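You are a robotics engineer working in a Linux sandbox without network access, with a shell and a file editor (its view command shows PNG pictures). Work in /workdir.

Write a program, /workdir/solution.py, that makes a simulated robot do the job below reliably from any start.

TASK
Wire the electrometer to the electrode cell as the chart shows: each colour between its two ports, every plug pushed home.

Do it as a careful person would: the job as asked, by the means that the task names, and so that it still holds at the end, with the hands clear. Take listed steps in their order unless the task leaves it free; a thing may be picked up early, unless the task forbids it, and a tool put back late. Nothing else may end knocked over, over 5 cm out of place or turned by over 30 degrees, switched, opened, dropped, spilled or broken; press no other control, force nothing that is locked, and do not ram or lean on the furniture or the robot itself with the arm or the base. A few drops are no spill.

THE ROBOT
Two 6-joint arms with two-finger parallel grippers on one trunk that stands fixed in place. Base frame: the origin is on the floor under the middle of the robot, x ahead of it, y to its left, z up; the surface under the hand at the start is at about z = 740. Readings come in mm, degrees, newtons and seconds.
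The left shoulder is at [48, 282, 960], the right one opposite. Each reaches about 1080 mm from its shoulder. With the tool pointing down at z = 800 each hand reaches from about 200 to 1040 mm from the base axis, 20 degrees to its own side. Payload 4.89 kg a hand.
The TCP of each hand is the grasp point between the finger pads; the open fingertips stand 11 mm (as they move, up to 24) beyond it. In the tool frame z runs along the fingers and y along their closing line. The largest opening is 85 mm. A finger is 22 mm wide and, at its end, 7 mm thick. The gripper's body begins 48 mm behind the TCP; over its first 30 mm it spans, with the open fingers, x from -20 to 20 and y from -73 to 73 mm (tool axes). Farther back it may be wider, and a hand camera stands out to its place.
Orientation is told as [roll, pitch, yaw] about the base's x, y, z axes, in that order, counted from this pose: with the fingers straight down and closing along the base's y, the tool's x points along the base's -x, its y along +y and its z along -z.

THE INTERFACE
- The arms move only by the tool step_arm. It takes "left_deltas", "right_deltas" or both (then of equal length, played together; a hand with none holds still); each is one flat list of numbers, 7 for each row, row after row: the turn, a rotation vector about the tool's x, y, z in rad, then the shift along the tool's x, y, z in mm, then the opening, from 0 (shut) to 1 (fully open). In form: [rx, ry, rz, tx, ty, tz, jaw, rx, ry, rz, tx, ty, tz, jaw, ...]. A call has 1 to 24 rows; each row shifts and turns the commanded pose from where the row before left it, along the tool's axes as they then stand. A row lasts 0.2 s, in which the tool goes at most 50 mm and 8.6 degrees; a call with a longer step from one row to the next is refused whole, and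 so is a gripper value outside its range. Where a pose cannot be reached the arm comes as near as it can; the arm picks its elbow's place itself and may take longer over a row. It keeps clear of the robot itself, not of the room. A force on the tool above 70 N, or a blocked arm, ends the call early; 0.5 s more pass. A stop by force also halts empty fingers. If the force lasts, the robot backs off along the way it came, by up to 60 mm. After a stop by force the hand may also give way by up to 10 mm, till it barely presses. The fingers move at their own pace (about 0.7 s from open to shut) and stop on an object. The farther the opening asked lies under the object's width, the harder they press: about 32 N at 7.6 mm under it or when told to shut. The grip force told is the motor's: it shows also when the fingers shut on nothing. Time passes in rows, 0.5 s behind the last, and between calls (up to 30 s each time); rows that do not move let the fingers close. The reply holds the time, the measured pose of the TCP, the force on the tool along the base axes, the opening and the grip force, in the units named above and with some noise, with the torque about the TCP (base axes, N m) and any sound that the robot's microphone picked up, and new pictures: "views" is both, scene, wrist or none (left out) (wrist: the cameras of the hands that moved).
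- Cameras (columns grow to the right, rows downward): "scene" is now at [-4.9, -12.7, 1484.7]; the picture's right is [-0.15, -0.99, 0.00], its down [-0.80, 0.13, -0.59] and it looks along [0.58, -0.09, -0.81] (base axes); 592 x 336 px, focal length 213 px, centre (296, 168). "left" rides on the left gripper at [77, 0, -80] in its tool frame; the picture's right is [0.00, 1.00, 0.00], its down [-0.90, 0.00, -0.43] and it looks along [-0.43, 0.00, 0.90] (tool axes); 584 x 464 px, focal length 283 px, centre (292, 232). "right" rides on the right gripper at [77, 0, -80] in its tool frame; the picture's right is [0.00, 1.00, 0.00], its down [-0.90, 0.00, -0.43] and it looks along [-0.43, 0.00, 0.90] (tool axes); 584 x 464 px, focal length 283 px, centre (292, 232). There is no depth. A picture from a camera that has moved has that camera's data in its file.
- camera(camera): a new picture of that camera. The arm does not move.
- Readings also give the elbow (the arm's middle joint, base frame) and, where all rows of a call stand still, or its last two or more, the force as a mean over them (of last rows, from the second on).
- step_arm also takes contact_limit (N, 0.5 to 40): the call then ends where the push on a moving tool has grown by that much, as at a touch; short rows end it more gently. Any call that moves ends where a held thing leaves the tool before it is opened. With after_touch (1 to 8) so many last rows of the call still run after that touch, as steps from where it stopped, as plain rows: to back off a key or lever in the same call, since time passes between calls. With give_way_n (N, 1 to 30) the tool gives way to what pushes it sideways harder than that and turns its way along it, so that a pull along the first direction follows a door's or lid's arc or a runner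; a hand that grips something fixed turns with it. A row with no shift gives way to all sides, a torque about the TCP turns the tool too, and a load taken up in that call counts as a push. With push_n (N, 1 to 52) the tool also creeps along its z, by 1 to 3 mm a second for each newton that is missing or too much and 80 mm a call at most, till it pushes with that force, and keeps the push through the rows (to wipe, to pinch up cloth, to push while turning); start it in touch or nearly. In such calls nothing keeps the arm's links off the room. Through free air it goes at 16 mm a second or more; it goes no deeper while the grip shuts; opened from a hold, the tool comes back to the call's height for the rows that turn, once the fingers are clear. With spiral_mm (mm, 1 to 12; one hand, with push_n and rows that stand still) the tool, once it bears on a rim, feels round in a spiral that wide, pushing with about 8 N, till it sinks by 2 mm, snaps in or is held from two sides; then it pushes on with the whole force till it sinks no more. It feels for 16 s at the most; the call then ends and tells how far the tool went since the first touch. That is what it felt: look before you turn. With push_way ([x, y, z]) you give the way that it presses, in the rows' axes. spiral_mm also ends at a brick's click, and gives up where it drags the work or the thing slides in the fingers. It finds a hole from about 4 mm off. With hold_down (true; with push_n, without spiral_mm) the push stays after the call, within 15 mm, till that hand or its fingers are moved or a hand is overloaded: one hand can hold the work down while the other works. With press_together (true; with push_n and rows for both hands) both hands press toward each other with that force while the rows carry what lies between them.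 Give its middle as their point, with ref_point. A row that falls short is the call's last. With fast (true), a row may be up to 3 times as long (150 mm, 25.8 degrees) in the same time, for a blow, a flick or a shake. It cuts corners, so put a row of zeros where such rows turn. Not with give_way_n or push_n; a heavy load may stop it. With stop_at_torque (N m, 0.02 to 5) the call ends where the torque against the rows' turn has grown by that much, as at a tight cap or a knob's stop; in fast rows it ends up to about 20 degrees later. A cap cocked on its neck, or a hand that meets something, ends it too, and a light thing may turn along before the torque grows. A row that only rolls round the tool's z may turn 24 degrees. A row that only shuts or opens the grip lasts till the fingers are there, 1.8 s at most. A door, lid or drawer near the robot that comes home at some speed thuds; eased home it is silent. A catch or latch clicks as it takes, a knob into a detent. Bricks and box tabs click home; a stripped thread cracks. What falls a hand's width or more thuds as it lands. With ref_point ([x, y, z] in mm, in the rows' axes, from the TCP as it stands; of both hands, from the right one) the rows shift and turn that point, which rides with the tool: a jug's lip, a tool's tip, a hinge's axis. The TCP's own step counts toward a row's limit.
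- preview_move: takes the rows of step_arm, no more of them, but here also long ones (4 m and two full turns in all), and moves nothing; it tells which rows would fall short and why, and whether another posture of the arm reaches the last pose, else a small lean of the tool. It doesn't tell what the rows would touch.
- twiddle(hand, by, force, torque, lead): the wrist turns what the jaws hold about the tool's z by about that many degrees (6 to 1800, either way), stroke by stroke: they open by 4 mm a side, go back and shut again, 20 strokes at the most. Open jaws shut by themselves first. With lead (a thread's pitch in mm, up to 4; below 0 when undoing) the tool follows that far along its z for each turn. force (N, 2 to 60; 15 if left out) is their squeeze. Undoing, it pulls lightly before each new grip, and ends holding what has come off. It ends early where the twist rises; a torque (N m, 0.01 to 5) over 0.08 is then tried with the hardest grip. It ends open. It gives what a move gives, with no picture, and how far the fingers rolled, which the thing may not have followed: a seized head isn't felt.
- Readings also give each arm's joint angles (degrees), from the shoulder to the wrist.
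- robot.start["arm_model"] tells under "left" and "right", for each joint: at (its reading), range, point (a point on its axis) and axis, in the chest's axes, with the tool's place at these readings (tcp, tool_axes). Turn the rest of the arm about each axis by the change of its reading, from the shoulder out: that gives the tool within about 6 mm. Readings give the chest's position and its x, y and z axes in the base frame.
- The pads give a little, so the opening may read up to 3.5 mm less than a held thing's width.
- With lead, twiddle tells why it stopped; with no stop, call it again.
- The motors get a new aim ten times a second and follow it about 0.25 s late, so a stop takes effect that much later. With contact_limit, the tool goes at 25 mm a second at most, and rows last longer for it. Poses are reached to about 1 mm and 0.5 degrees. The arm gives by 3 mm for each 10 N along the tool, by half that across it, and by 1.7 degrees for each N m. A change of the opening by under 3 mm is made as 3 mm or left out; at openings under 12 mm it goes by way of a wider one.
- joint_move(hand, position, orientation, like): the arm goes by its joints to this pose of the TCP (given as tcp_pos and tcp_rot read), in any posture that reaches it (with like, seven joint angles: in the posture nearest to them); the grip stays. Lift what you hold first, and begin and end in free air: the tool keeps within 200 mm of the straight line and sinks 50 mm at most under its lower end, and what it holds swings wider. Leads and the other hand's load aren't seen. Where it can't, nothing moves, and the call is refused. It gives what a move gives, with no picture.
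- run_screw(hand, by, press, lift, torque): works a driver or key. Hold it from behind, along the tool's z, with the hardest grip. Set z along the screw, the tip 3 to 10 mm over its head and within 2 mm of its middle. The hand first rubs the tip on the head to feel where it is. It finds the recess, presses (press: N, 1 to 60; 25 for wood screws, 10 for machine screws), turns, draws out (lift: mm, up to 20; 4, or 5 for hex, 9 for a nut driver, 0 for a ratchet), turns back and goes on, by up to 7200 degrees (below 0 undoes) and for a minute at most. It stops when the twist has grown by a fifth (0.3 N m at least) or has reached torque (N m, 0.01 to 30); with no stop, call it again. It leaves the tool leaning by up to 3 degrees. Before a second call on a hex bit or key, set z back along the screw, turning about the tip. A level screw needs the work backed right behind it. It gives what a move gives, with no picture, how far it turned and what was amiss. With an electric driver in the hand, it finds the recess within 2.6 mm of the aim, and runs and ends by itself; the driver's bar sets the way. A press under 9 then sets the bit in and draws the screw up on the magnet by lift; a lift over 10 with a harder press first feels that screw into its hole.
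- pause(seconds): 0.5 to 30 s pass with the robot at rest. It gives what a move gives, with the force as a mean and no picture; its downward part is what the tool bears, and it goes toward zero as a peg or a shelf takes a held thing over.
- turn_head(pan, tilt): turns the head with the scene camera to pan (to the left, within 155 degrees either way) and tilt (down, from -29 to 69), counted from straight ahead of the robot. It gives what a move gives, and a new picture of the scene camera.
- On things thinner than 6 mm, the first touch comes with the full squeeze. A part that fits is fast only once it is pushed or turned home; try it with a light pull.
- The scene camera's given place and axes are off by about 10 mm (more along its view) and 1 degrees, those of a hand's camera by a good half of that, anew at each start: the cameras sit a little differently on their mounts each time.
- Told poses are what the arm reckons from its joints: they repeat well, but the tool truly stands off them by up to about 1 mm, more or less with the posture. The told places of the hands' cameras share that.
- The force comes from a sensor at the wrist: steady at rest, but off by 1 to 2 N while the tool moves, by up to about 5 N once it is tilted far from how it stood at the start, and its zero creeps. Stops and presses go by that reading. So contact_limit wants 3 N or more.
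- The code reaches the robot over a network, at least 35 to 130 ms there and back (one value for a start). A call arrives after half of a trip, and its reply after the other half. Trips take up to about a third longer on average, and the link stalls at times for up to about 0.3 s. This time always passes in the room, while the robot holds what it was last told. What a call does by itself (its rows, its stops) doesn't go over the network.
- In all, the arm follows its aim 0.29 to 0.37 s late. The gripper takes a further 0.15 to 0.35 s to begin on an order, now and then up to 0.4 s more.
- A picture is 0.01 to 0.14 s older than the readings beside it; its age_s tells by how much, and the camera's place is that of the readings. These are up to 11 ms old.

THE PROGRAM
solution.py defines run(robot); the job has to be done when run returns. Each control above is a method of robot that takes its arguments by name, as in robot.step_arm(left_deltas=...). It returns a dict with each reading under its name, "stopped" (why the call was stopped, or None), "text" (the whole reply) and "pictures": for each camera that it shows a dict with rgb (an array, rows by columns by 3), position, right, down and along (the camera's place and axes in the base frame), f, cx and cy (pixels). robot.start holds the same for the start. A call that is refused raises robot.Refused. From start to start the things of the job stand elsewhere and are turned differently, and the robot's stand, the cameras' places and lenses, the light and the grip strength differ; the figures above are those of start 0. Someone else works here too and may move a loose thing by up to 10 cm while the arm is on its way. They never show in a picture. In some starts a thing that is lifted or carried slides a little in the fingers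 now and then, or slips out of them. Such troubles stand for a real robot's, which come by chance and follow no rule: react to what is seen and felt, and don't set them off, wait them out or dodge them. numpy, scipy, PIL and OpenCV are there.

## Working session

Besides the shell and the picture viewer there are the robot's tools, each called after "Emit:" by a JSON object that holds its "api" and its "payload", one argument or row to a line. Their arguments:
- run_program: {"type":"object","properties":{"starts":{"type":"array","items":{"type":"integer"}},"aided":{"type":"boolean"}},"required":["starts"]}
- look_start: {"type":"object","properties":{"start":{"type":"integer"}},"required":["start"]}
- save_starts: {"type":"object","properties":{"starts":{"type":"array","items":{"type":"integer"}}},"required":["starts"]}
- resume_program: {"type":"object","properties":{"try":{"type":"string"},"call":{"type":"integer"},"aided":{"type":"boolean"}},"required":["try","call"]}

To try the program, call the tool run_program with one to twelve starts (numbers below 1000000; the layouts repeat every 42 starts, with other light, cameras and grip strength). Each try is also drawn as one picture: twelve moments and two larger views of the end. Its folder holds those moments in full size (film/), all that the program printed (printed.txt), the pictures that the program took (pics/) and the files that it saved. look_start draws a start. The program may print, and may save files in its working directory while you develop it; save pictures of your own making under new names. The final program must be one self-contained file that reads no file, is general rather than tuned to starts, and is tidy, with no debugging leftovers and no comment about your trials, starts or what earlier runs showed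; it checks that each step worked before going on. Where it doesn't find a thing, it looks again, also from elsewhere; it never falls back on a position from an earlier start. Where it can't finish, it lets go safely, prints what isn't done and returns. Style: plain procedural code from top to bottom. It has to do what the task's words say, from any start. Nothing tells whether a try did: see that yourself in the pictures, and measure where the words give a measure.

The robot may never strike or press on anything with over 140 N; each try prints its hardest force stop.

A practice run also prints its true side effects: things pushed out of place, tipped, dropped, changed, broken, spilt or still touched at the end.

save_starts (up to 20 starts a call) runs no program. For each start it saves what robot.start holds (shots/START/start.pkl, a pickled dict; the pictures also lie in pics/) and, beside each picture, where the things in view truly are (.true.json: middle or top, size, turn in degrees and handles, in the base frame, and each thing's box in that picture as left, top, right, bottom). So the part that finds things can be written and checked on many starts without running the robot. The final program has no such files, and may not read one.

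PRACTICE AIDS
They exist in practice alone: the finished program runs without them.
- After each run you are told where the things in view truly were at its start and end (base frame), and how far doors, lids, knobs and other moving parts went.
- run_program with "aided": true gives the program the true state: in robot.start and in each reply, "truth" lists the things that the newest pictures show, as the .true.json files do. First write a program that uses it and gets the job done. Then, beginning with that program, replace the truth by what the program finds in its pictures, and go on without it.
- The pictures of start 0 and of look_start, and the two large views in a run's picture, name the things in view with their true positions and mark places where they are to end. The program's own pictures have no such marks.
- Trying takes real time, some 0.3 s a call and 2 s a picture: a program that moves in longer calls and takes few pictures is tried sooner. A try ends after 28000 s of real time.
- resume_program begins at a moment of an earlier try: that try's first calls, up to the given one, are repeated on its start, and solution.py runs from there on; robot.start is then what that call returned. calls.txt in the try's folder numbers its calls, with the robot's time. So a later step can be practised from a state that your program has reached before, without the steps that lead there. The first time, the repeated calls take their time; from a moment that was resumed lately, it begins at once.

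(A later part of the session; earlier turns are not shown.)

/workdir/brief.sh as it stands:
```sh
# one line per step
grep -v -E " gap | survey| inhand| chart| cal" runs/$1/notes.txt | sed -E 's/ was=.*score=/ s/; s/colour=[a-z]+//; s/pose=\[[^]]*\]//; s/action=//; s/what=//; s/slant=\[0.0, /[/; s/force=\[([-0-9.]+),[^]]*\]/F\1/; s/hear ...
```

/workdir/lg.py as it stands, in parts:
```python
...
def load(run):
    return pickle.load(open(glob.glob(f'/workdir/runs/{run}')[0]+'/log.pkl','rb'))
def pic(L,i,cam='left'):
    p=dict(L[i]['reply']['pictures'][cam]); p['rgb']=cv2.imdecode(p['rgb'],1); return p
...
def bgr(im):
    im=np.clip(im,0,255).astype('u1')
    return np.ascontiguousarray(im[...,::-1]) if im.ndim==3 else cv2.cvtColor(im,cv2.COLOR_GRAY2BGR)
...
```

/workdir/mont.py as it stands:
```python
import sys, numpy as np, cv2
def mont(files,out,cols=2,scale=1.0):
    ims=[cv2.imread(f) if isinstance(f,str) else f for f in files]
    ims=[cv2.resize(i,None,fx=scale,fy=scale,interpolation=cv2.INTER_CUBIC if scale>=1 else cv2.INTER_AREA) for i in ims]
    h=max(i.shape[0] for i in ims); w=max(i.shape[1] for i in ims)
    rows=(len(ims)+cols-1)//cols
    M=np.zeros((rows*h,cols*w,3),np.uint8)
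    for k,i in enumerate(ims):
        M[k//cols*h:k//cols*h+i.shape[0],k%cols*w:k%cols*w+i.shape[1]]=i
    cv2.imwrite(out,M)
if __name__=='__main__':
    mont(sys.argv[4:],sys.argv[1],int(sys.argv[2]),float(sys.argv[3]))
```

Emit:
{"api": "run_program", "payload": {
  "starts": [1,2,3,13,14,15,16,17,18,19,20,21],
  "aided": true
}}

```text
start 1: the program ran to its end; ended at 881 s after 190 calls; force stops 0; side effects: none; picture: runs/019_start1/film.png
truly, at the start (base frame, mm): red test lead middle [657.0, 202.0, 743.0]; red plug middle [581.0, 60.0, 746.0], turned -42.0 degrees; red plug middle [551.0, 80.0, 746.0], turned 156.0 degrees; white test lead middle [354.0, -153.0, 743.0]; white plug middle [505.0, -125.0, 746.0], turned -88.0 degrees; white plug middle [521.0, -153.0, 746.0], turned -81.0 degrees; blue test lead middle [684.0, 79.0, 743.0]; blue plug middle [780.0, 206.0, 746.0], turned 130.0 degrees; blue plug middle [809.0, 184.0, 746.0], turned -30.0 degrees; green test lead middle [347.0, -91.0, 739.0]; green plug middle [490.0, -5.0, 746.0], turned -65.0 degrees; green plug middle [494.0, -44.0, 746.0], turned -59.0 degrees; yellow test lead middle [791.0, 68.0, 743.0]; yellow plug middle [678.0, -47.0, 746.0], turned 139.0 degrees; yellow plug middle [655.0, -19.0, 746.0], turned 135.0 degrees; dial thermometer middle [929.0, 201.0, 791.0], turned -135.0 degrees
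truly, at the end (base frame, mm): red test lead middle [542.0, -49.0, 761.0]; red plug middle [761.0, 16.0, 778.0], turned 44.0 degrees; red plug middle [510.0, -235.0, 778.0], turned -23.0 degrees; white test lead middle [498.0, -67.0, 758.0]; white plug middle [701.0, -44.0, 778.0], turned -135.0 degrees; white plug middle [480.0, -266.0, 778.0], turned -135.0 degrees; blue test lead middle [571.0, -3.0, 758.0]; blue plug middle [731.0, -14.0, 778.0], turned 45.0 degrees; blue plug middle [601.0, -144.0, 778.0], turned 30.0 degrees; green test lead middle [578.0, -12.0, 760.0]; green plug middle [792.0, 47.0, 778.0], turned -135.0 degrees; green plug middle [570.0, -175.0, 778.0], turned 45.0 degrees; yellow test lead middle [554.0, -24.0, 758.0]; yellow plug middle [540.0, -205.0, 778.0], turned 44.0 degrees; yellow plug middle [670.0, -75.0, 778.0], turned 45.0 degrees; dial thermometer middle [929.0, 201.0, 791.0], turned -135.0 degrees
All ten plugs are home.
real 1496 cpu 68

start 2: the program ran to its end; ended at 1230 s after 251 calls; force stops 0; side effects: none; picture: runs/019_start2/film.png
truly, at the start (base frame, mm): red test lead middle [432.0, 706.0, 743.0]; red plug middle [418.0, 546.0, 746.0], turned -19.0 degrees; red plug middle [383.0, 552.0, 746.0], turned -180.0 degrees; white test lead middle [560.0, 242.0, 743.0]; white plug middle [502.0, 382.0, 746.0], turned -149.0 degrees; white plug middle [531.0, 402.0, 746.0], turned 49.0 degrees; blue test lead middle [476.0, 638.0, 743.0]; blue plug middle [458.0, 799.0, 747.0], turned -143.0 degrees; blue plug middle [493.0, 799.0, 746.0], turned 13.0 degrees; green test lead middle [390.0, 278.0, 743.0]; green plug middle [390.0, 440.0, 746.0], turned 167.0 degrees; green plug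 middle [426.0, 436.0, 746.0], turned 34.0 degrees; yellow test lead middle [531.0, 701.0, 743.0]; yellow plug middle [563.0, 543.0, 746.0], turned -150.0 degrees; yellow plug middle [528.0, 540.0, 746.0], turned -164.0 degrees
truly, at the end (base frame, mm): red test lead middle [463.0, 463.0, 758.0]; red plug middle [577.0, 650.0, 778.0], turned 88.0 degrees; white test lead middle [521.0, 374.0, 765.0]; white plug middle [577.0, 564.0, 778.0], turned -90.0 degrees; blue test lead middle [490.0, 542.0, 756.0]; blue plug middle [577.0, 423.0, 778.0], turned -88.0 degrees; blue plug middle [577.0, 607.0, 778.0], turned 69.0 degrees; green test lead middle [454.0, 539.0, 759.0]; green plug middle [577.0, 693.0, 778.0], turned 90.0 degrees; green plug middle [577.0, 380.0, 778.0], turned 89.0 degrees; yellow test lead middle [502.0, 480.0, 772.0]; yellow plug middle [577.0, 521.0, 778.0], turned -84.0 degrees; yellow plug middle [577.0, 337.0, 778.0], turned -90.0 degrees; dial thermometer middle [565.0, 899.0, 791.0], turned -90.0 degrees; specimen carrier middle [565.0, 963.0, 823.0], turned -90.0 degrees; air filter middle [480.0, 933.0, 760.0], turned -90.0 degrees
All ten plugs are home.
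real 1887 cpu 84

start 3: the program ran to its end; ended at 1022 s after 210 calls; force stops 0; side effects: none; picture: runs/019_start3/film.png
truly, at the start (base frame, mm): red test lead middle [384.0, 683.0, 743.0]; red plug middle [425.0, 527.0, 746.0], turned 0.0 degrees; red plug middle [389.0, 522.0, 746.0], turned -160.0 degrees; white test lead middle [466.0, 191.0, 743.0]; white plug middle [517.0, 343.0, 746.0], turned -18.0 degrees; white plug middle [549.0, 330.0, 746.0], turned 150.0 degrees; blue test lead middle [465.0, 604.0, 743.0]; blue plug middle [453.0, 765.0, 746.0], turned 162.0 degrees; blue plug middle [489.0, 764.0, 746.0], turned 7.0 degrees; green test lead middle [422.0, 176.0, 743.0]; green plug middle [431.0, 336.0, 746.0], turned -14.0 degrees; green plug middle [462.0, 332.0, 746.0], turned -1.0 degrees; yellow test lead middle [542.0, 662.0, 743.0]; yellow plug middle [558.0, 501.0, 746.0], turned -167.0 degrees; yellow plug middle [522.0, 501.0, 746.0], turned -174.0 degrees; air filter middle [480.0, 883.0, 760.0], turned -90.0 degrees
truly, at the end (base frame, mm): red test lead middle [454.0, 427.0, 761.0]; red plug middle [577.0, 244.0, 778.0], turned 85.0 degrees; white test lead middle [466.0, 355.0, 758.0]; white plug middle [577.0, 201.0, 778.0], turned 89.0 degrees; white plug middle [577.0, 514.0, 778.0], turned 89.0 degrees; blue test lead middle [480.0, 507.0, 763.0]; blue plug middle [577.0, 557.0, 778.0], turned 86.0 degrees; blue plug middle [577.0, 373.0, 778.0], turned -90.0 degrees; green test lead middle [470.0, 497.0, 770.0]; green plug middle [577.0, 330.0, 778.0], turned -86.0 degrees; yellow test lead middle [456.0, 387.0, 753.0]; yellow plug middle [577.0, 287.0, 778.0], turned 88.0 degrees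; yellow plug middle [577.0, 471.0, 778.0], turned -85.0 degrees
All ten plugs are home.
real 1644 cpu 81

start 13: the program ran to its end; ended at 3810 s after 625 calls; force stops 0; side effects: none; picture: runs/019_start13/film.png
truly, at the start (base frame, mm): red test lead middle [822.0, 336.0, 743.0]; red plug middle [734.0, 200.0, 746.0], turned -48.0 degrees; red plug middle [706.0, 223.0, 746.0], turned 152.0 degrees; white test lead middle [504.0, -127.0, 744.0]; white plug middle [620.0, -21.0, 747.0], turned 164.0 degrees; white plug middle [646.0, -43.0, 746.0], turned -50.0 degrees; blue test lead middle [799.0, 212.0, 743.0]; blue plug middle [903.0, 336.0, 746.0], turned 118.0 degrees; blue plug middle [927.0, 310.0, 746.0], turned -38.0 degrees; green test lead middle [557.0, -96.0, 744.0]; green plug middle [559.0, 67.0, 746.0], turned 0.0 degrees; green plug middle [596.0, 59.0, 746.0], turned -11.0 degrees; yellow test lead middle [861.0, 187.0, 743.0]; yellow plug middle [776.0, 49.0, 746.0], turned 156.0 degrees; yellow plug middle [747.0, 71.0, 746.0], turned 148.0 degrees
truly, at the end (base frame, mm): red test lead middle [652.0, 32.0, 764.0]; red plug middle [616.0, -129.0, 778.0], turned 43.0 degrees; red plug middle [867.0, 123.0, 778.0], turned -131.0 degrees; white test lead middle [617.0, 26.0, 772.0]; white plug middle [586.0, -160.0, 778.0], turned 45.0 degrees; white plug middle [807.0, 62.0, 778.0], turned -135.0 degrees; blue test lead middle [668.0, 77.0, 765.0]; blue plug middle [837.0, 92.0, 778.0], turned 38.0 degrees; blue plug middle [707.0, -38.0, 778.0], turned -135.0 degrees; green test lead middle [716.0, 43.0, 770.0]; green plug middle [677.0, -68.0, 778.0], turned 45.0 degrees; yellow test lead middle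 [625.0, 152.0, 676.0]; yellow plug middle [776.0, 32.0, 778.0], turned -143.0 degrees
Not done, because no way was found to go on. Not home: the yellow plug for port 8 from the left.
real 5191 cpu 264

start 14: the program ran to its end; ended at 1022 s after 224 calls; force stops 0; side effects: none; picture: runs/019_start14/film.png
truly, at the start (base frame, mm): red test lead middle [379.0, 779.0, 743.0]; red plug middle [416.0, 621.0, 746.0], turned -1.0 degrees; red plug middle [380.0, 617.0, 746.0], turned -164.0 degrees; white test lead middle [449.0, 220.0, 744.0]; white plug middle [506.0, 371.0, 746.0], turned 159.0 degrees; white plug middle [541.0, 353.0, 746.0], turned 150.0 degrees; blue test lead middle [479.0, 638.0, 743.0]; blue plug middle [454.0, 798.0, 746.0], turned 164.0 degrees; blue plug middle [490.0, 799.0, 746.0], turned 6.0 degrees; green test lead middle [420.0, 254.0, 744.0]; green plug middle [398.0, 414.0, 746.0], turned 3.0 degrees; green plug middle [434.0, 416.0, 746.0], turned 3.0 degrees; yellow test lead middle [518.0, 762.0, 744.0]; yellow plug middle [557.0, 614.0, 746.0], turned -177.0 degrees; yellow plug middle [521.0, 615.0, 746.0], turned 179.0 degrees; air filter middle [480.0, 933.0, 760.0], turned -90.0 degrees
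truly, at the end (base frame, mm): red test lead middle [481.0, 475.0, 768.0]; red plug middle [577.0, 650.0, 778.0], turned -90.0 degrees; red plug middle [577.0, 294.0, 778.0], turned -89.0 degrees; white test lead middle [477.0, 410.0, 766.0]; white plug middle [577.0, 251.0, 778.0], turned -89.0 degrees; white plug middle [577.0, 564.0, 778.0], turned -91.0 degrees; blue test lead middle [463.0, 515.0, 754.0]; blue plug middle [577.0, 607.0, 778.0], turned -85.0 degrees; blue plug middle [577.0, 423.0, 778.0], turned -89.0 degrees; green test lead middle [465.0, 517.0, 757.0]; green plug middle [577.0, 693.0, 778.0], turned -87.0 degrees; green plug middle [577.0, 380.0, 778.0], turned -89.0 degrees; yellow test lead middle [515.0, 457.0, 763.0]; yellow plug middle [577.0, 521.0, 778.0], turned 90.0 degrees; yellow plug middle [577.0, 337.0, 778.0], turned 90.0 degrees
All ten plugs are home.
real 1808 cpu 80

start 15: the program ran to its end; ended at 950 s after 214 calls; force stops 0; side effects: none; picture: runs/019_start15/film.png
truly, at the start (base frame, mm): red test lead middle [410.0, 741.0, 743.0]; red plug middle [415.0, 579.0, 746.0], turned -15.0 degrees; red plug middle [380.0, 582.0, 746.0], turned -170.0 degrees; white test lead middle [437.0, 201.0, 744.0]; white plug middle [505.0, 351.0, 746.0], turned -50.0 degrees; white plug middle [542.0, 309.0, 747.0], turned 142.0 degrees; blue test lead middle [465.0, 608.0, 743.0]; blue plug middle [457.0, 769.0, 746.0], turned 156.0 degrees; blue plug middle [493.0, 767.0, 746.0], turned 8.0 degrees; green test lead middle [392.0, 227.0, 744.0]; green plug middle [382.0, 387.0, 746.0], turned 176.0 degrees; green plug middle [418.0, 386.0, 746.0], turned 173.0 degrees; yellow test lead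 middle [530.0, 642.0, 743.0]; yellow plug middle [542.0, 482.0, 746.0], turned -172.0 degrees; yellow plug middle [506.0, 481.0, 746.0], turned -175.0 degrees
truly, at the end (base frame, mm): red test lead middle [457.0, 466.0, 760.0]; red plug middle [577.0, 650.0, 778.0], turned 80.0 degrees; red plug middle [577.0, 294.0, 778.0], turned 84.0 degrees; white test lead middle [460.0, 406.0, 760.0]; white plug middle [577.0, 564.0, 778.0], turned 108.0 degrees; white plug middle [577.0, 251.0, 778.0], turned 92.0 degrees; blue test lead middle [458.0, 501.0, 755.0]; blue plug middle [577.0, 423.0, 778.0], turned 85.0 degrees; blue plug middle [577.0, 607.0, 778.0], turned -82.0 degrees; green test lead middle [459.0, 506.0, 757.0]; green plug middle [577.0, 693.0, 778.0], turned -89.0 degrees; green plug middle [577.0, 380.0, 778.0], turned -88.0 degrees; yellow test lead middle [474.0, 479.0, 756.0]; yellow plug middle [577.0, 337.0, 778.0], turned 83.0 degrees; yellow plug middle [577.0, 521.0, 778.0], turned -88.0 degrees; dial thermometer middle [566.0, 899.0, 791.0], turned -90.0 degrees
All ten plugs are home.
real 1354 cpu 67

start 16: the program ran to its end; ended at 1245 s after 266 calls; force stops 0; side effects: none; picture: runs/019_start16/film.png
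truly, at the start (base frame, mm): red test lead middle [748.0, 247.0, 743.0]; red plug middle [639.0, 128.0, 746.0], turned -60.0 degrees; red plug middle [615.0, 155.0, 746.0], turned 145.0 degrees; white test lead middle [417.0, -167.0, 743.0]; white plug middle [546.0, -70.0, 746.0], turned 111.0 degrees; white plug middle [564.0, -101.0, 746.0], turned -6.0 degrees; blue test lead middle [715.0, 107.0, 743.0]; blue plug middle [813.0, 236.0, 746.0], turned 117.0 degrees; blue plug middle [839.0, 211.0, 746.0], turned -31.0 degrees; green test lead middle [377.0, -55.0, 733.0]; green plug middle [515.0, 28.0, 746.0], turned -69.0 degrees; green plug middle [528.0, -6.0, 746.0], turned -69.0 degrees; yellow test lead middle [843.0, 129.0, 743.0]; yellow plug middle [729.0, 14.0, 746.0], turned 151.0 degrees; yellow plug middle [706.0, 42.0, 746.0], turned 138.0 degrees; dial thermometer middle [965.0, 236.0, 791.0], turned -135.0 degrees
truly, at the end (base frame, mm): red test lead middle [581.0, 1.0, 757.0]; red plug middle [797.0, 52.0, 778.0], turned 45.0 degrees; red plug middle [545.0, -200.0, 778.0], turned 34.0 degrees; white test lead middle [538.0, -22.0, 755.0]; white plug middle [736.0, -9.0, 778.0], turned -128.0 degrees; white plug middle [515.0, -230.0, 778.0], turned 44.0 degrees; blue test lead middle [664.0, 77.0, 762.0]; blue plug middle [767.0, 22.0, 778.0], turned 46.0 degrees; blue plug middle [637.0, -109.0, 778.0], turned -134.0 degrees; green test lead middle [652.0, 56.0, 768.0]; green plug middle [827.0, 82.0, 778.0], turned -135.0 degrees; green plug middle [606.0, -139.0, 778.0], turned 45.0 degrees; yellow test lead middle [619.0, -11.0, 758.0]; yellow plug middle [706.0, -39.0, 778.0], turned 45.0 degrees; yellow plug middle [576.0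, -170.0, 778.0], turned 45.0 degrees; dial thermometer middle [965.0, 236.0, 791.0], turned -135.0 degrees
All ten plugs are home.
real 2064 cpu 82

start 17: the program ran to its end; ended at 753 s after 169 calls; force stops 0; side effects: none; picture: runs/019_start17/film.png
truly, at the start (base frame, mm): red test lead middle [748.0, 371.0, 743.0]; red plug middle [645.0, 245.0, 746.0], turned -54.0 degrees; red plug middle [623.0, 273.0, 746.0], turned 134.0 degrees; white test lead middle [464.0, -63.0, 743.0]; white plug middle [580.0, 48.0, 746.0], turned 121.0 degrees; white plug middle [602.0, 20.0, 746.0], turned -12.0 degrees; blue test lead middle [698.0, 251.0, 743.0]; blue plug middle [806.0, 371.0, 746.0], turned 114.0 degrees; blue plug middle [830.0, 344.0, 746.0], turned -37.0 degrees; green test lead middle [350.0, -24.0, 743.0]; green plug middle [468.0, 86.0, 746.0], turned 121.0 degrees; green plug middle [489.0, 57.0, 746.0], turned -28.0 degrees; yellow test lead middle [782.0, 241.0, 743.0]; yellow plug middle [683.0, 112.0, 746.0], turned 155.0 degrees; yellow plug middle [657.0, 137.0, 746.0], turned 144.0 degrees
truly, at the end (base frame, mm): red test lead middle [602.0, 142.0, 761.0]; red plug middle [545.0, -59.0, 778.0], turned 44.0 degrees; red plug middle [797.0, 193.0, 778.0], turned -90.0 degrees; white test lead middle [545.0, 102.0, 760.0]; white plug middle [515.0, -89.0, 778.0], turned 44.0 degrees; white plug middle [736.0, 132.0, 778.0], turned -135.0 degrees; blue test lead middle [632.0, 179.0, 756.0]; blue plug middle [636.0, 33.0, 778.0], turned 45.0 degrees; blue plug middle [766.0, 163.0, 778.0], turned 87.0 degrees; green test lead middle [614.0, 177.0, 755.0]; green plug middle [827.0, 224.0, 778.0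], turned 43.0 degrees; green plug middle [606.0, 2.0, 778.0], turned -107.0 degrees; yellow test lead middle [628.0, 137.0, 763.0]; yellow plug middle [576.0, -28.0, 778.0], turned 45.0 degrees; yellow plug middle [706.0, 102.0, 778.0], turned 20.0 degrees; dial thermometer middle [965.0, 378.0, 791.0], turned -135.0 degrees
All ten plugs are home.
real 1096 cpu 56

start 18: the program ran to its end; ended at 74 s after 33 calls; force stops 0; side effects: none; picture: runs/019_start18/film.png
truly, at the start (base frame, mm): red test lead middle [393.0, 791.0, 743.0]; red plug middle [411.0, 631.0, 746.0], turned -8.0 degrees; red plug middle [375.0, 631.0, 746.0], turned -169.0 degrees; white test lead middle [535.0, 208.0, 743.0]; white plug middle [498.0, 358.0, 746.0], turned -161.0 degrees; white plug middle [531.0, 372.0, 746.0], turned 36.0 degrees; blue test lead middle [476.0, 639.0, 743.0]; blue plug middle [455.0, 799.0, 746.0], turned 166.0 degrees; blue plug middle [491.0, 800.0, 746.0], turned 10.0 degrees; green test lead middle [443.0, 243.0, 743.0]; green plug middle [394.0, 397.0, 746.0], turned -175.0 degrees; green plug middle [429.0, 404.0, 746.0], turned 52.0 degrees; yellow test lead middle [540.0, 670.0, 743.0]; yellow plug middle [556.0, 509.0, 746.0], turned -167.0 degrees; yellow plug middle [520.0, 510.0, 746.0], turned -174.0 degrees
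truly, at the end (base frame, mm): red test lead middle [393.0, 791.0, 743.0]; red plug middle [411.0, 631.0, 746.0], turned -8.0 degrees; red plug middle [375.0, 631.0, 746.0], turned -169.0 degrees; white test lead middle [535.0, 208.0, 743.0]; white plug middle [498.0, 358.0, 746.0], turned -161.0 degrees; white plug middle [531.0, 372.0, 746.0], turned 36.0 degrees; blue test lead middle [476.0, 639.0, 743.0]; blue plug middle [455.0, 799.0, 746.0], turned 166.0 degrees; blue plug middle [491.0, 800.0, 746.0], turned 10.0 degrees; green test lead middle [443.0, 243.0, 743.0]; green plug middle [394.0, 397.0, 746.0], turned -175.0 degrees; green plug middle [429.0, 404.0, 746.0], turned 52.0 degrees; yellow test lead middle [540.0, 670.0, 743.0]; yellow plug middle [556.0, 509.0, 746.0], turned -167.0 degrees; yellow plug middle [520.0, 510.0, 746.0], turned -174.0 degrees; dial thermometer middle [565.0, 899.0, 791.0], turned -90.0 degrees
Not done, because the ports were not found. Not home: all plugs.
real 103 cpu 15

start 19: the program ran to its end; ended at 1539 s after 315 calls; force stops 0; side effects: none; picture: runs/019_start19/film.png
truly, at the start (base frame, mm): red test lead middle [774.0, 291.0, 743.0]; red plug middle [692.0, 152.0, 746.0], turned -45.0 degrees; red plug middle [664.0, 174.0, 746.0], turned 155.0 degrees; white test lead middle [494.0, -127.0, 743.0]; white plug middle [606.0, -10.0, 746.0], turned 122.0 degrees; white plug middle [629.0, -38.0, 746.0], turned -1.0 degrees; blue test lead middle [794.0, 188.0, 743.0]; blue plug middle [893.0, 316.0, 746.0], turned 116.0 degrees; blue plug middle [919.0, 291.0, 746.0], turned -32.0 degrees; green test lead middle [524.0, -42.0, 743.0]; green plug middle [606.0, 84.0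, 746.0], turned 156.0 degrees; green plug middle [640.0, 72.0, 746.0], turned -7.0 degrees; yellow test lead middle [867.0, 183.0, 743.0]; yellow plug middle [768.0, 57.0, 746.0], turned 145.0 degrees; yellow plug middle [740.0, 80.0, 746.0], turned 142.0 degrees; dial thermometer middle [1035.0, 307.0, 791.0], turned -135.0 degrees
truly, at the end (base frame, mm): red test lead middle [658.0, 78.0, 757.0]; red plug middle [867.0, 122.0, 778.0], turned 45.0 degrees; red plug middle [616.0, -129.0, 778.0], turned -120.0 degrees; white test lead middle [644.0, 7.0, 766.0]; white plug middle [807.0, 62.0, 778.0], turned 30.0 degrees; white plug middle [585.0, -159.0, 778.0], turned 45.0 degrees; blue test lead middle [677.0, 119.0, 760.0]; blue plug middle [837.0, 92.0, 778.0], turned 39.0 degrees; blue plug middle [707.0, -38.0, 778.0], turned -133.0 degrees; green test lead middle [687.0, 131.0, 758.0]; green plug middle [898.0, 153.0, 778.0], turned -135.0 degrees; green plug middle [677.0, -68.0, 778.0], turned -133.0 degrees; yellow test lead middle [691.0, 37.0, 760.0]; yellow plug middle [646.0, -99.0, 778.0], turned -135.0 degrees; yellow plug middle [776.0, 31.0, 778.0], turned -135.0 degrees; dial thermometer middle [1035.0, 307.0, 791.0], turned -135.0 degrees
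All ten plugs are home.
real 2582 cpu 109

start 20: the program ran to its end; ended at 803 s after 189 calls; force stops 0; side effects: none; picture: runs/019_start20/film.png
truly, at the start (base frame, mm): red test lead middle [670.0, 229.0, 739.0]; red plug middle [597.0, 86.0, 746.0], turned -33.0 degrees; red plug middle [567.0, 105.0, 746.0], turned -32.0 degrees; white test lead middle [445.0, -189.0, 743.0]; white plug middle [548.0, -66.0, 746.0], turned 124.0 degrees; white plug middle [573.0, -92.0, 746.0], turned 9.0 degrees; blue test lead middle [710.0, 115.0, 744.0]; blue plug middle [827.0, 230.0, 746.0], turned 132.0 degrees; blue plug middle [842.0, 202.0, 746.0], turned 132.0 degrees; green test lead middle [395.0, -98.0, 743.0]; green plug middle [518.0, 7.0, 746.0], turned 114.0 degrees; green plug middle [538.0, -23.0, 746.0], turned -1.0 degrees; yellow test lead middle [704.0, 103.0, 744.0]; yellow plug middle [669.0, -54.0, 746.0], turned 162.0 degrees; yellow plug middle [650.0, -48.0, 746.0], turned 161.0 degrees
truly, at the end (base frame, mm): red test lead middle [598.0, 9.0, 759.0]; red plug middle [545.0, -200.0, 778.0], turned 44.0 degrees; red plug middle [797.0, 52.0, 778.0], turned 45.0 degrees; white test lead middle [530.0, -27.0, 755.0]; white plug middle [736.0, -9.0, 778.0], turned -131.0 degrees; white plug middle [515.0, -230.0, 778.0], turned 15.0 degrees; blue test lead middle [628.0, 41.0, 757.0]; blue plug middle [636.0, -109.0, 778.0], turned 39.0 degrees; blue plug middle [766.0, 21.0, 778.0], turned -135.0 degrees; green test lead middle [606.0, 24.0, 756.0]; green plug middle [827.0, 82.0, 778.0], turned 41.0 degrees; green plug middle [606.0, -139.0, 778.0], turned 43.0 degrees; yellow test lead middle [583.0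, 4.0, 758.0]; yellow plug middle [576.0, -170.0, 778.0], turned 43.0 degrees; yellow plug middle [706.0, -39.0, 778.0], turned -131.0 degrees; dial thermometer middle [965.0, 236.0, 791.0], turned -135.0 degrees
All ten plugs are home.
real 1197 cpu 60

start 21: the program ran to its end; ended at 988 s after 230 calls; force stops 0; side effects: none; picture: runs/019_start21/film.png
truly, at the start (base frame, mm): red test lead middle [708.0, 345.0, 743.0]; red plug middle [597.0, 228.0, 746.0], turned -60.0 degrees; red plug middle [574.0, 255.0, 746.0], turned 145.0 degrees; white test lead middle [392.0, 77.0, 740.0]; white plug middle [534.0, 58.0, 747.0], turned -76.0 degrees; white plug middle [534.0, -1.0, 746.0], turned -120.0 degrees; blue test lead middle [716.0, 257.0, 743.0]; blue plug middle [817.0, 383.0, 746.0], turned 122.0 degrees; blue plug middle [843.0, 358.0, 746.0], turned -38.0 degrees; green test lead middle [444.0, 22.0, 744.0]; green plug middle [513.0, 169.0, 747.0], turned -29.0 degrees; green plug middle [543.0, 148.0, 746.0], turned 125.0 degrees; yellow test lead middle [791.0, 255.0, 743.0]; yellow plug middle [701.0, 126.0, 746.0], turned 156.0 degrees; yellow plug middle [671.0, 144.0, 746.0], turned 152.0 degrees; air filter middle [928.0, 462.0, 760.0], turned -135.0 degrees
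truly, at the end (base frame, mm): red test lead middle [602.0, 136.0, 762.0]; red plug middle [797.0, 193.0, 778.0], turned 40.0 degrees; red plug middle [545.0, -59.0, 778.0], turned -125.0 degrees; white test lead middle [531.0, 120.0, 759.0]; white plug middle [736.0, 132.0, 778.0], turned -133.0 degrees; white plug middle [515.0, -89.0, 778.0], turned 45.0 degrees; blue test lead middle [620.0, 173.0, 757.0]; blue plug middle [767.0, 163.0, 778.0], turned 44.0 degrees; blue plug middle [637.0, 33.0, 778.0], turned -121.0 degrees; green test lead middle [625.0, 178.0, 760.0]; green plug middle [827.0, 224.0, 778.0], turned -133.0 degrees; green plug middle [606.0, 2.0, 778.0], turned 45.0 degrees; yellow test lead middle [661.0, 125.0, 771.0]; yellow plug middle [575.0, -28.0, 778.0], turned 45.0 degrees; yellow plug middle [706.0, 102.0, 778.0], turned 45.0 degrees; dial thermometer middle [965.0, 378.0, 791.0], turned -135.0 degrees
All ten plugs are home.
real 1632 cpu 62
```

```bash
cd /workdir; cat src/c_find.py; cat runs/019_start18/notes.txt | head; cut -c1-150 runs/019_start18/calls.txt | head -40
```

```text
# ---------------------------------------------------------------- finding the ports

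def guess_bench(s, pictures):
    """Likely places (x, y, yaw) of the bench frame in the base frame: two rows of five dark spots under bright tops."""
    base = SimpleNamespace(origin=np.zeros(3), yaw=0.0)
    step, corner, size = 3.0, np.array([100.0, -1000.0, BENCH_HEIGHT + PORT_Z]), (350, 667)
    maps = []
    for picture in pictures:
        view = make_view(base, picture)
        grey = view.rgb.mean(axis=2)
        ports = flatten(view, grey, corner, step * X, step * Y, size)
        level = np.log(ports + 15)
        spots = (blur(level, 13 / step) - blur(level, 4 / step)) * cv2.erode(np.uint8(ports > 0), np.ones((9, 9)))
        maps.append((spots, np.log(blur(flatten(view, grey, corner + 40 * Z, step * X, step * Y, size), 5 / step) + 15)))
    guesses = []
    for yaw in np.arange(-90.0, 91.0, 3.0):
        inward, along = heading(yaw)[:2] / step, heading(yaw + 90)[:2] / step
        total = np.zeros(size[::-1], np.float32)
        for spots, tops in maps:
            between = np.maximum(shifted(spots, *PITCH / 2 * along), shifted(spots, *-PITCH / 2 * along)).clip(0)
            bright = np.minimum(shifted(tops, *10 * inward), shifted(tops, *70 * inward)) - shifted(tops, *-14 * inward)
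            port = np.clip((spots - between) / 0.08, -0.25, 1) * (0.4 + np.clip(2 * bright, 0, 0.6))
            row = sum(shifted(port, *k * PITCH * along) for k in range(-2, 3))
            row = cv2.dilate(row.clip(0) ** 2, np.ones((3, 3)))
            total += cv2.dilate(shifted(row, *PORT_Y[2] * along) + shifted(row, *PORT_Y[7] * along), np.ones((9, 9)))
        total = blur(total, 2)
        guesses += [(total[v, u], corner[0] + step * u, corner[1] + step * v, yaw) for v, u in peaks(total, 41, 0)[:3]]
    places = []
    for _, x, y, yaw in sorted(guesses, reverse=True):
        if all(np.hypot(x - p[0], y - p[1]) > 120 or abs(yaw - p[2]) > 20 for p in places):
            places.append((x, y, yaw))
    return places[:3]


def choose_hand(s):
    """Work with the arm that stands nearer to the leads; draw the other one back to its own side."""
    corners = [to_base(s, [-150, y, 0, 0, 0, 0])[0][:2] for y in (-250, 370)]
    pivots = {hand: np.array(model["point"][0][:2]) for hand, model in s.robot.start["arm_model"].items()}
    worker, idle = sorted(pivots, key=lambda hand: max(np.linalg.norm(c - pivots[hand]) for c in corners))
    take_hand(s, idle)
    rest = [pivots[idle][0] + 340, pivots[idle][1] * 1.1, BENCH_HEIGHT + 360]
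    move(s, np.r_[spin(-s.yaw) @ (rest - s.origin), s.pose[3:]])
    take_hand(s, worker)


def panel_discs(view):
    return find_discs(view, np.array([0.0, 340.0, 110.0]), -0.5 * Y, -0.5 * Z, (1360, 300), 2 * PORT_RADIUS)


def match_rows(view):
    """The shift and turn of the bench frame that put the most ports on discs in the view, and their number."""
    discs = panel_discs(view)
    discs = view.eye + (discs - view.eye) * ((PORT_Z - view.eye[2]) / (discs[:, 2:] - view.eye[2]))
    spots = discs[:, 0] + 1j * discs[:, 1]
    best = 0, np.zeros(3), 0.0
    for (a, b), (i, j) in product(permutations(spots, 2), combinations(range(10), 2)):
        scale = (a - b) / (1j * (PORT_Y[i] - PORT_Y[j]))
        if j - i < 3 or abs(abs(scale) - 1) > 0.08 or abs(np.angle(scale)) > 0.35:
            continue
        middle = a - scale * 1j * PORT_Y[i]
        gaps = np.abs(middle + scale * 1j * PORT_Y[:, None] - spots).min(axis=1)
        count = np.sum(np.where(gaps < 4, 1 - gaps / 40, 0))
        if count > best[0]:
            best = count, np.array([middle.real, middle.imag, 0.0]), np.degrees(np.angle(scale))
    return best


def find_bench(s):
    """Set the bench frame from the first pictures, and confirm it with a closer look."""
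    pictures = list(s.robot.start["pictures"].values())
    pan, tilt = s.robot.start["head pan, tilt"]
    for turn in (0, -25, 25):
        if turn:
            pictures = [s.robot.turn_head(pan=pan + turn, tilt=tilt)["pictures"]["scene"], s.picture]
        for x, y, yaw in guess_bench(s, pictures):
            s.origin, s.yaw = np.array([x, y, BENCH_HEIGHT]), yaw
            choose_hand(s)
            for pose in ([-150, 0, 260, 0, 18, 0], [-190, 40, 260, 0, 20, 0]):
                count, shift, twist = match_rows(look_from(s, pose, FULL_OPENING))
                if count > 7.2:
                    set_frame(s, shift, twist)
                    return
    raise Stuck("the ports were not found")


def port_places(boxes):
    """The ten ports, from the place and yaw of the middle port of each box."""
    return np.array([box[:3] - k * PITCH * heading(box[3] + 90) for box in boxes.reshape(2, 4) for k in range(-2, 3)])


def calibrate(s):
    """Fit the camera's mount and the places of the ports to pictures of the ports from many sides."""
    poses = [[-85, 135, 150, 0, 22, 0], [-50, 135, 100, 0, 10, 0], [-95, 30, 150, 40, 15, 0],
             [-95, -30, 150, -40, 15, 0], [-50, -135, 100, 0, 10, 0], [-85, -135, 150, 0, 22, 0],
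             [-60, 0, 150, 0, 42, 0]]
    spare = [[-100, 80, 130, 20, 25, 0], [-100, -80, 130, -20, 25, 0], [-120, 0, 200, 0, 25, 0]]
    boxes = np.array([0, PORT_Y[2], PORT_Z, 0, 0, PORT_Y[7], PORT_Z, 0])
    sightings = []

    def misses(unknown):
        ports = port_places(unknown[6:])
        errors = [(project(make_view(s, picture, unknown[:6]), ports[seen]) - pixels).ravel()
                  for picture, seen, pixels in sightings]
        return np.concatenate(errors + [unknown[:3] / 30, unknown[3:6] / 0.05, (unknown[6:] - boxes) / 100])

    for number, pose in enumerate([None] + poses + spare):
        if pose is not None:
            look_from(s, pose)
        view = make_view(s, s.picture, s.mount)
        discs = panel_discs(view)
        gaps = np.linalg.norm(project(view, port_places(boxes))[:, None] - project(view, discs), axis=2)
        scale = view.f / np.linalg.norm(port_places(boxes) - view.eye, axis=1)
        seen = np.nonzero(gaps.min(axis=1, initial=1e3) < 14 * scale)[0]
        if len(seen) >= 2:
            sightings.append((s.picture, seen, project(view, discs)[gaps.argmin(axis=1)[seen]]))
        if not sightings:
            continue
        fit = least_squares(misses, np.r_[s.mount, boxes], loss="soft_l1", f_scale=0.3, x_scale="jac")
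        s.mount, boxes = fit.x[:6], fit.x[6:]
        if number >= len(poses) and len(sightings) >= len(poses) and np.percentile(np.abs(fit.fun), 80) < 1:
            break
    else:
        raise Stuck("the camera could not be calibrated on the ports")
    ports = port_places(boxes)
    shift = ports.mean(axis=0) - PORT_Z * Z
    turn = np.degrees(np.arctan2(ports[9, 0] - ports[0, 0], ports[0, 1] - ports[9, 1]))
    set_frame(s, shift, turn)
    s.ports = (ports - shift) @ spin(turn)


1 6.5 s step_arm
2 8.0 s step_arm
3 9.3 s step_arm
4 10.4 s step_arm
5 12.7 s step_arm
6 14.2 s step_arm
7 16.3 s step_arm
8 19.7 s step_arm
9 21.2 s step_arm
10 22.7 s turn_head
11 27.9 s step_arm
12 29.4 s step_arm
13 30.6 s step_arm
14 31.8 s step_arm
15 34.3 s step_arm
16 35.8 s step_arm
17 36.9 s step_arm
18 42.5 s step_arm
19 45.3 s step_arm
20 46.9 s step_arm
21 49.4 s step_arm
22 51.2 s turn_head
23 54.1 s step_arm
24 58.5 s step_arm
25 59.8 s step_arm
26 60.9 s step_arm
27 63.1 s step_arm
28 64.7 s step_arm
29 65.8 s step_arm
30 69.1 s step_arm
31 70.5 s step_arm
32 72.8 s step_arm
33 73.7 s step_arm
```

```bash
cd /workdir && sh brief.sh 019_start13 210 | head -50
```

```text
14 t38 move_plug c-6 (red@[-199, 139]/-84 grip(c1 t0 r5 l0) 1) | hover s0.96 | grip c1 cv5.34 | press F-2.8 | press F-3.1 | push gap=-0.46 F-13.2 (snap) | push gap=-0.60 F-21.1 (snap) |
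27 t92 move_plug c6 (green@[-189, -82]/125 grip(c1 t8 r0 l0) 0) | hover s0.96 | grip c0 cv4.71 | press F-2.8 | press F-2.9 | push gap=0.22 F-13.9 (snap) | push gap=0.01 F-22.6 (snap) |
40 t154 move_plug c19 (green@[-197, 77]/173 grip(c1 t8 r0 l0) 6) | hover s0.97 | grip c0 cv4.71 | press F-1.7 | press F-5.6 | push gap=-1.08 F-11.0 (snap) | push gap=-1.15 F-18.9 (snap) |
55 t216 move_plug c31 (blue@[-139, 350]/89 grip(c1 t0 r-5 l0) 2) | hover s0.93 | grip c0 cv4.71 | press F-2.7 | press F-3.6 | push gap=0.54 F-15.8 (snap) | push gap=0.25 F-24.7 (snap) |
69 t273 move_plug c21 (red@[-162, 48]/-88 grip(c1 t8 r0 l0) 8) | hover s0.94 | grip c0 cv4.71 | press F-1.4 | press F-5.9 | push gap=-0.95 F-9.7 (snap) | push gap=-1.59 F-16.6 (snap) |
82 t332 move_plug c42 (white@[-27, -32]/36 grip(c23 t14 r-14 l0) None) | hover s0.92 |
85 t364 move_plug c48 (blue@[-104, 330]/89 grip(c18 t0 r0 l4) None) | hover s0.91 |
88 t397 move_plug c45 (yellow@[-26, 65]/-84 grip(c26 t0 r25 l0) None) | hover s0.97 |
91 t430 pull_cord c52 (blue [-104.5, 330.5, 6.5] grip(c7 t0 r0 l-0) 35) | cord length=55.00 opening=12.00 | lay spot=[-140.0, 285.0, 6.5] turn=93.94 |
98 t480 pull_cord c56 (yellow [-25.7, 65.8, 6.5] grip(c21 t0 r0 l-0) 35) | cord length=175.00 opening=12.00 | lay spot=[-180.0, 150.0, 6.5] turn=-108.83 |
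106 t532 push_again cost=-50 (0) | push gap=-0.41 F-12.7 () | push gap=-0.69 F-22.9 () |
114 t569 move_plug c49 (blue@[-134, 285]/88 grip(c14 t0 r0 l4) None) | hover s0.94 | grip c34 cv2.20 | lay spot=[-170.0, 330.0, 6.5] turn=87.80 |
123 t623 pull_cord c50 (yellow [-69.2, 154.4, 6.5] grip(c11 t0 r0 l-0) 35) | cord length=95.00 opening=12.00 | lay spot=[-140.0, 210.0, 6.5] turn=-82.09 | caught F0.8 |
132 t677 move_plug c46 (blue@[-171, 329]/87 grip(c17 t0 r-25 l0) None) | hover s0.88 | grip c19 cv0.88 | lay spot=[-100.0, 315.0, 6.5] turn=87.09 |
140 t728 pull_cord c57 (white [-26.5, -31.9, 6.5] grip(c22 t0 r0 l-0) 35) | cord length=185.00 opening=12.00 | lay spot=[-100.0, -15.0, 6.5] turn=-54.48 |
147 t786 move_plug c30 (white@[-76, -51]/-25 grip(c6 t8 r0 l0) None) | hover s0.86 | grip c5 cv4.71 | lay spot=[-160.0, -90.0, 6.5] turn=-25.58 |
155 t834 move_plug c23 (blue@[-105, 314]/74 grip(c3 t8 r0 l0) 5) | hover s0.90 | grip c3 cv4.71 | press F-3.3 | press F-2.0 | push gap=-0.35 F-13.2 (snap) | push gap=-0.56 F-20.6 (snap) |
168 t897 move_plug c37 (white@[-164, -85]/163 grip(c18 t0 r-20 l0) None) | hover s0.84 | grip c18 cv0.88 |
173 t935 move_plug c40 (white@[-152, -62]/-2 grip(c20 t0 r-25 l0) None) | hover s0.76 | grip c21 cv0.88 | lay spot=[-150.0, -195.0, 6.5] turn=-1.42 | shed pull=[4.7, 3.1, -5.7] slack=[-70.0, -158.8, 97.6, -1.0,
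186 t1002 push_again cost=-50 (8) | push gap=-0.31 F-13.6 () | push gap=-0.52 F-23.8 () |
194 t1038 move_plug c11 (white@[-184, -125]/37 grip(c7 t0 r-15 l0) 3) | hover s0.77 | grip c3 cv4.71 | press F-3.7 | press F-7.8 | push gap=1.51 F-17.5 () | push gap=-1.67 F-19.2 (snap) |
207 t1095 pull_cord c62 (white [-145.8, -184.1, 6.5] grip(c11 t0 r0 l-0) 35) | cord length=95.00 opening=12.00 | lay spot=[-120.0, -255.0, 6.5] turn=-65.53 |
214 t1143 move_plug c17 (white@[-126, -256]/-69 grip(c1 t8 r0 l0) 9) | hover s0.87 | grip c0 cv4.71 | press F-1.8 | press F-5.2 | push gap=-0.88 F-9.4 (snap) | push gap=-1.44 F-18.9 (snap) |
227 t1192 pull_cord c62 (yellow [-99.4, 182.4, 6.5] grip(c13 t0 r0 l-0) 35) | cord length=25.00 opening=12.00 | lay spot=[-150.0, 180.0, 6.5] turn=-71.57 |
236 t1242 pull_cord c78 (yellow [-142.6, 179.5, 6.5] grip(c20 t0 r0 l-0) 35) | cord length=165.00 opening=12.00 | lay spot=[-160.0, 105.0, 6.5] turn=-103.45 |
243 t1290 move_plug c61 (yellow@[-138, 94]/-94 grip(c17 t0 r0 l4) None) | hover s0.99 | grip c15 cv2.20 | lay spot=[-180.0, 240.0, 6.5] turn=-90.00 |
251 t1341 move_plug c-14 (yellow@[-108, 116]/-70 grip(c3 t8 r0 l0) 4) | hover s0.92 | grip c3 cv4.71 | press F-3.6 | press F-4.5 | push gap=2.62 F-21.0 (snap) |
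264 t1394 pull_cord c1 (yellow [-230.7, 106.5, 2.0] grip(c2 t0 r0 l-0) 100) | cord length=15.00 opening=12.00 | lay spot=[-170.0, 135.0, 6.5] turn=155.00 |
272 t1449 push_again cost=-50 (3) | push gap=0.57 F-13.9 () | push gap=0.28 F-23.5 () |
280 t1486 pull_cord c7 (yellow [-230.0, 159.0, 2.0] grip(c8 t0 r0 l-0) 100) | cord length=65.00 opening=12.00 | lay spot=[-180.0, 180.0, 6.5] turn=145.00 |
287 t1538 pull_cord c11 (yellow [-230.0, 165.0, 2.0] grip(c11 t0 r0 l-0) 100) | cord length=95.00 opening=12.00 |
293 t1577 pull_cord c12 (yellow [-230.0, 167.0, 2.0] grip(c12 t0 r0 l-0) 100) | cord length=35.00 opening=12.00 | lay spot=[-180.0, 180.0, 6.5] turn=125.00 |
300 t1628 pull_cord c13 (yellow [-230.7, 162.5, 2.0] grip(c14 t0 r0 l-0) 100) | cord length=115.00 opening=12.00 |
306 t1668 pull_cord c20 (yellow [-230.0, 158.0, 2.0] grip(c20 t0 r0 l-0) 100) | cord length=35.00 opening=12.00 | lay spot=[-180.0, 180.0, 6.5] turn=120.00 |
313 t1719 pull_cord c21 (yellow [-230.0, 162.0, 2.0] grip(c22 t0 r0 l-0) 100) | cord length=115.00 opening=12.00 | lay spot=[-180.0, 180.0, 6.5] turn=115.00 |
320 t1773 pull_cord c12 (yellow [-230.7, 142.5, 2.0] grip(c12 t0 r0 l-0) 100) | cord length=35.00 opening=12.00 | lay spot=[-180.0, 150.0, 6.5] turn=120.00 |
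327 t1825 pull_cord c15 (yellow [-230.7, 143.5, 2.0] grip(c16 t0 r0 l-0) 100) | cord length=65.00 opening=12.00 | lay spot=[-180.0, 150.0, 6.5] turn=120.00 |
334 t1876 pull_cord c13 (yellow [-230.0, 120.0, 2.0] grip(c13 t0 r0 l-0) 100) | cord length=45.00 opening=12.00 | lay spot=[-180.0, 135.0, 6.5] turn=125.00 |
341 t1928 pull_cord c22 (yellow [-230.7, 156.5, 2.0] grip(c23 t0 r0 l-0) 100) | cord length=55.00 opening=12.00 | lay spot=[-170.0, 165.0, 6.5] turn=125.00 |
348 t1980 pull_cord c28 (yellow [-230.7, 155.5, 2.0] grip(c29 t0 r0 l-0) 100) | cord length=105.00 opening=12.00 |
354 t2020 pull_cord c26 (yellow [-230.7, 156.5, 2.0] grip(c26 t0 r0 l-0) 100) | cord length=85.00 opening=12.00 | lay spot=[-180.0, 180.0, 6.5] turn=125.00 |
361 t2075 pull_cord c33 (yellow [-230.0, 144.0, 2.0] grip(c33 t0 r8 l-0) 100) | cord length=75.00 opening=12.00 | lay spot=[-180.0, 165.0, 6.5] turn=140.00 |
368 t2126 pull_cord c36 (yellow [-230.7, 135.5, 2.0] grip(c36 t0 r0 l-0) 100) | cord length=35.00 opening=12.00 | lay spot=[-170.0, 150.0, 6.5] turn=140.00 |
375 t2177 pull_cord c33 (yellow [-230.0, 134.0, 2.0] grip(c33 t0 r0 l-0) 100) | cord length=75.00 opening=12.00 | lay spot=[-170.0, 150.0, 6.5] turn=150.00 |
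382 t2228 pull_cord c47 (yellow [-230.0, 124.0, 2.0] grip(c48 t0 r0 l-0) 100) | cord length=15.00 opening=22.00 |
390 t2273 pull_cord c52 (yellow [-230.0, 113.0, 2.0] grip(c52 t0 r0 l-0) 100) | cord length=35.00 opening=12.00 |
395 t2312 pull_cord c61 (yellow [-230.0, 113.0, 2.0] grip(c61 t0 r8 l-0) 100) | cord length=45.00 opening=12.00 | lay spot=[-160.0, 135.0, 6.5] turn=150.00 |
402 t2363 pull_cord c63 (yellow [-230.0, 125.0, 2.0] grip(c63 t0 r0 l-0) 100) | cord length=25.00 opening=12.00 | lay spot=[-180.0, 150.0, 6.5] turn=150.00 |
409 t2414 pull_cord c63 (yellow [-230.7, 127.5, 2.0] grip(c64 t0 r0 l-0) 100) | cord length=15.00 opening=22.00 |
```

```bash
cd /workdir && cat lg.py; python3 - <<'E'
from lg import *
L=load('019_start18')
ims=[]
for k in ('scene','left','right'):
    ims.append(bgr(pic(L,0,k)['rgb']))
n=0
for i,e in enumerate(L):
    if e['kind']=='call' and e['reply'].get('pictures') and n<3:
        for k in e['reply']['pictures']:
            ims.append(bgr(pic(L,i,k)['rgb'])); n+=1
ims=[cv2.resize(im,(520,int(520*im.shape[0]/im.shape[1]))) for im in ims]
ims=[np.vstack([im,np.zeros((420-im.shape[0],520,3),np.uint8)]) for im in ims]
mont(ims,'v/a.png',3,1)
E
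```

```text
import pickle, cv2, glob, numpy as np, importlib, sys
from types import SimpleNamespace as NS
from mont import mont
import solution as S
def load(run):
    return pickle.load(open(glob.glob(f'/workdir/runs/{run}')[0]+'/log.pkl','rb'))
def pic(L,i,cam='left'):
    p=dict(L[i]['reply']['pictures'][cam]); p['rgb']=cv2.imdecode(p['rgb'],1); return p
def state(n): return NS(origin=n['origin'],yaw=n['yaw'],mount=n['mount'],ports=n['ports'],hand='left')
def view(L,n,i=None):
    i=n['pic'] if i is None else i
    s=state(n); v=S.make_view(s,pic(L,i),n['mount'])
    while 'left_tcp_pos' not in L[i].get('reply',{}): i-=1
    s.reply=L[i]['reply']; v.hidden=S.finger_mask(s,v); return v
def notes(L,tag=None): return [e for e in L if e['kind']=='note' and (tag is None or e['tag']==tag)]
def bgr(im):
    im=np.clip(im,0,255).astype('u1')
    return np.ascontiguousarray(im[...,::-1]) if im.ndim==3 else cv2.cvtColor(im,cv2.COLOR_GRAY2BGR)
def truths(L,n):
    T={}
    for e in L:
        if e is n: break
        for t in (e.get('reply') or {}).get('truth') or []:
            if 'plug' in t['name']: T[(t['name'].split()[0],tuple(t['centre']))]=S.spin(-n['yaw'])@(np.array(t['centre'])-n['origin'])
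    return [(k[0],v) for k,v in T.items()]
```

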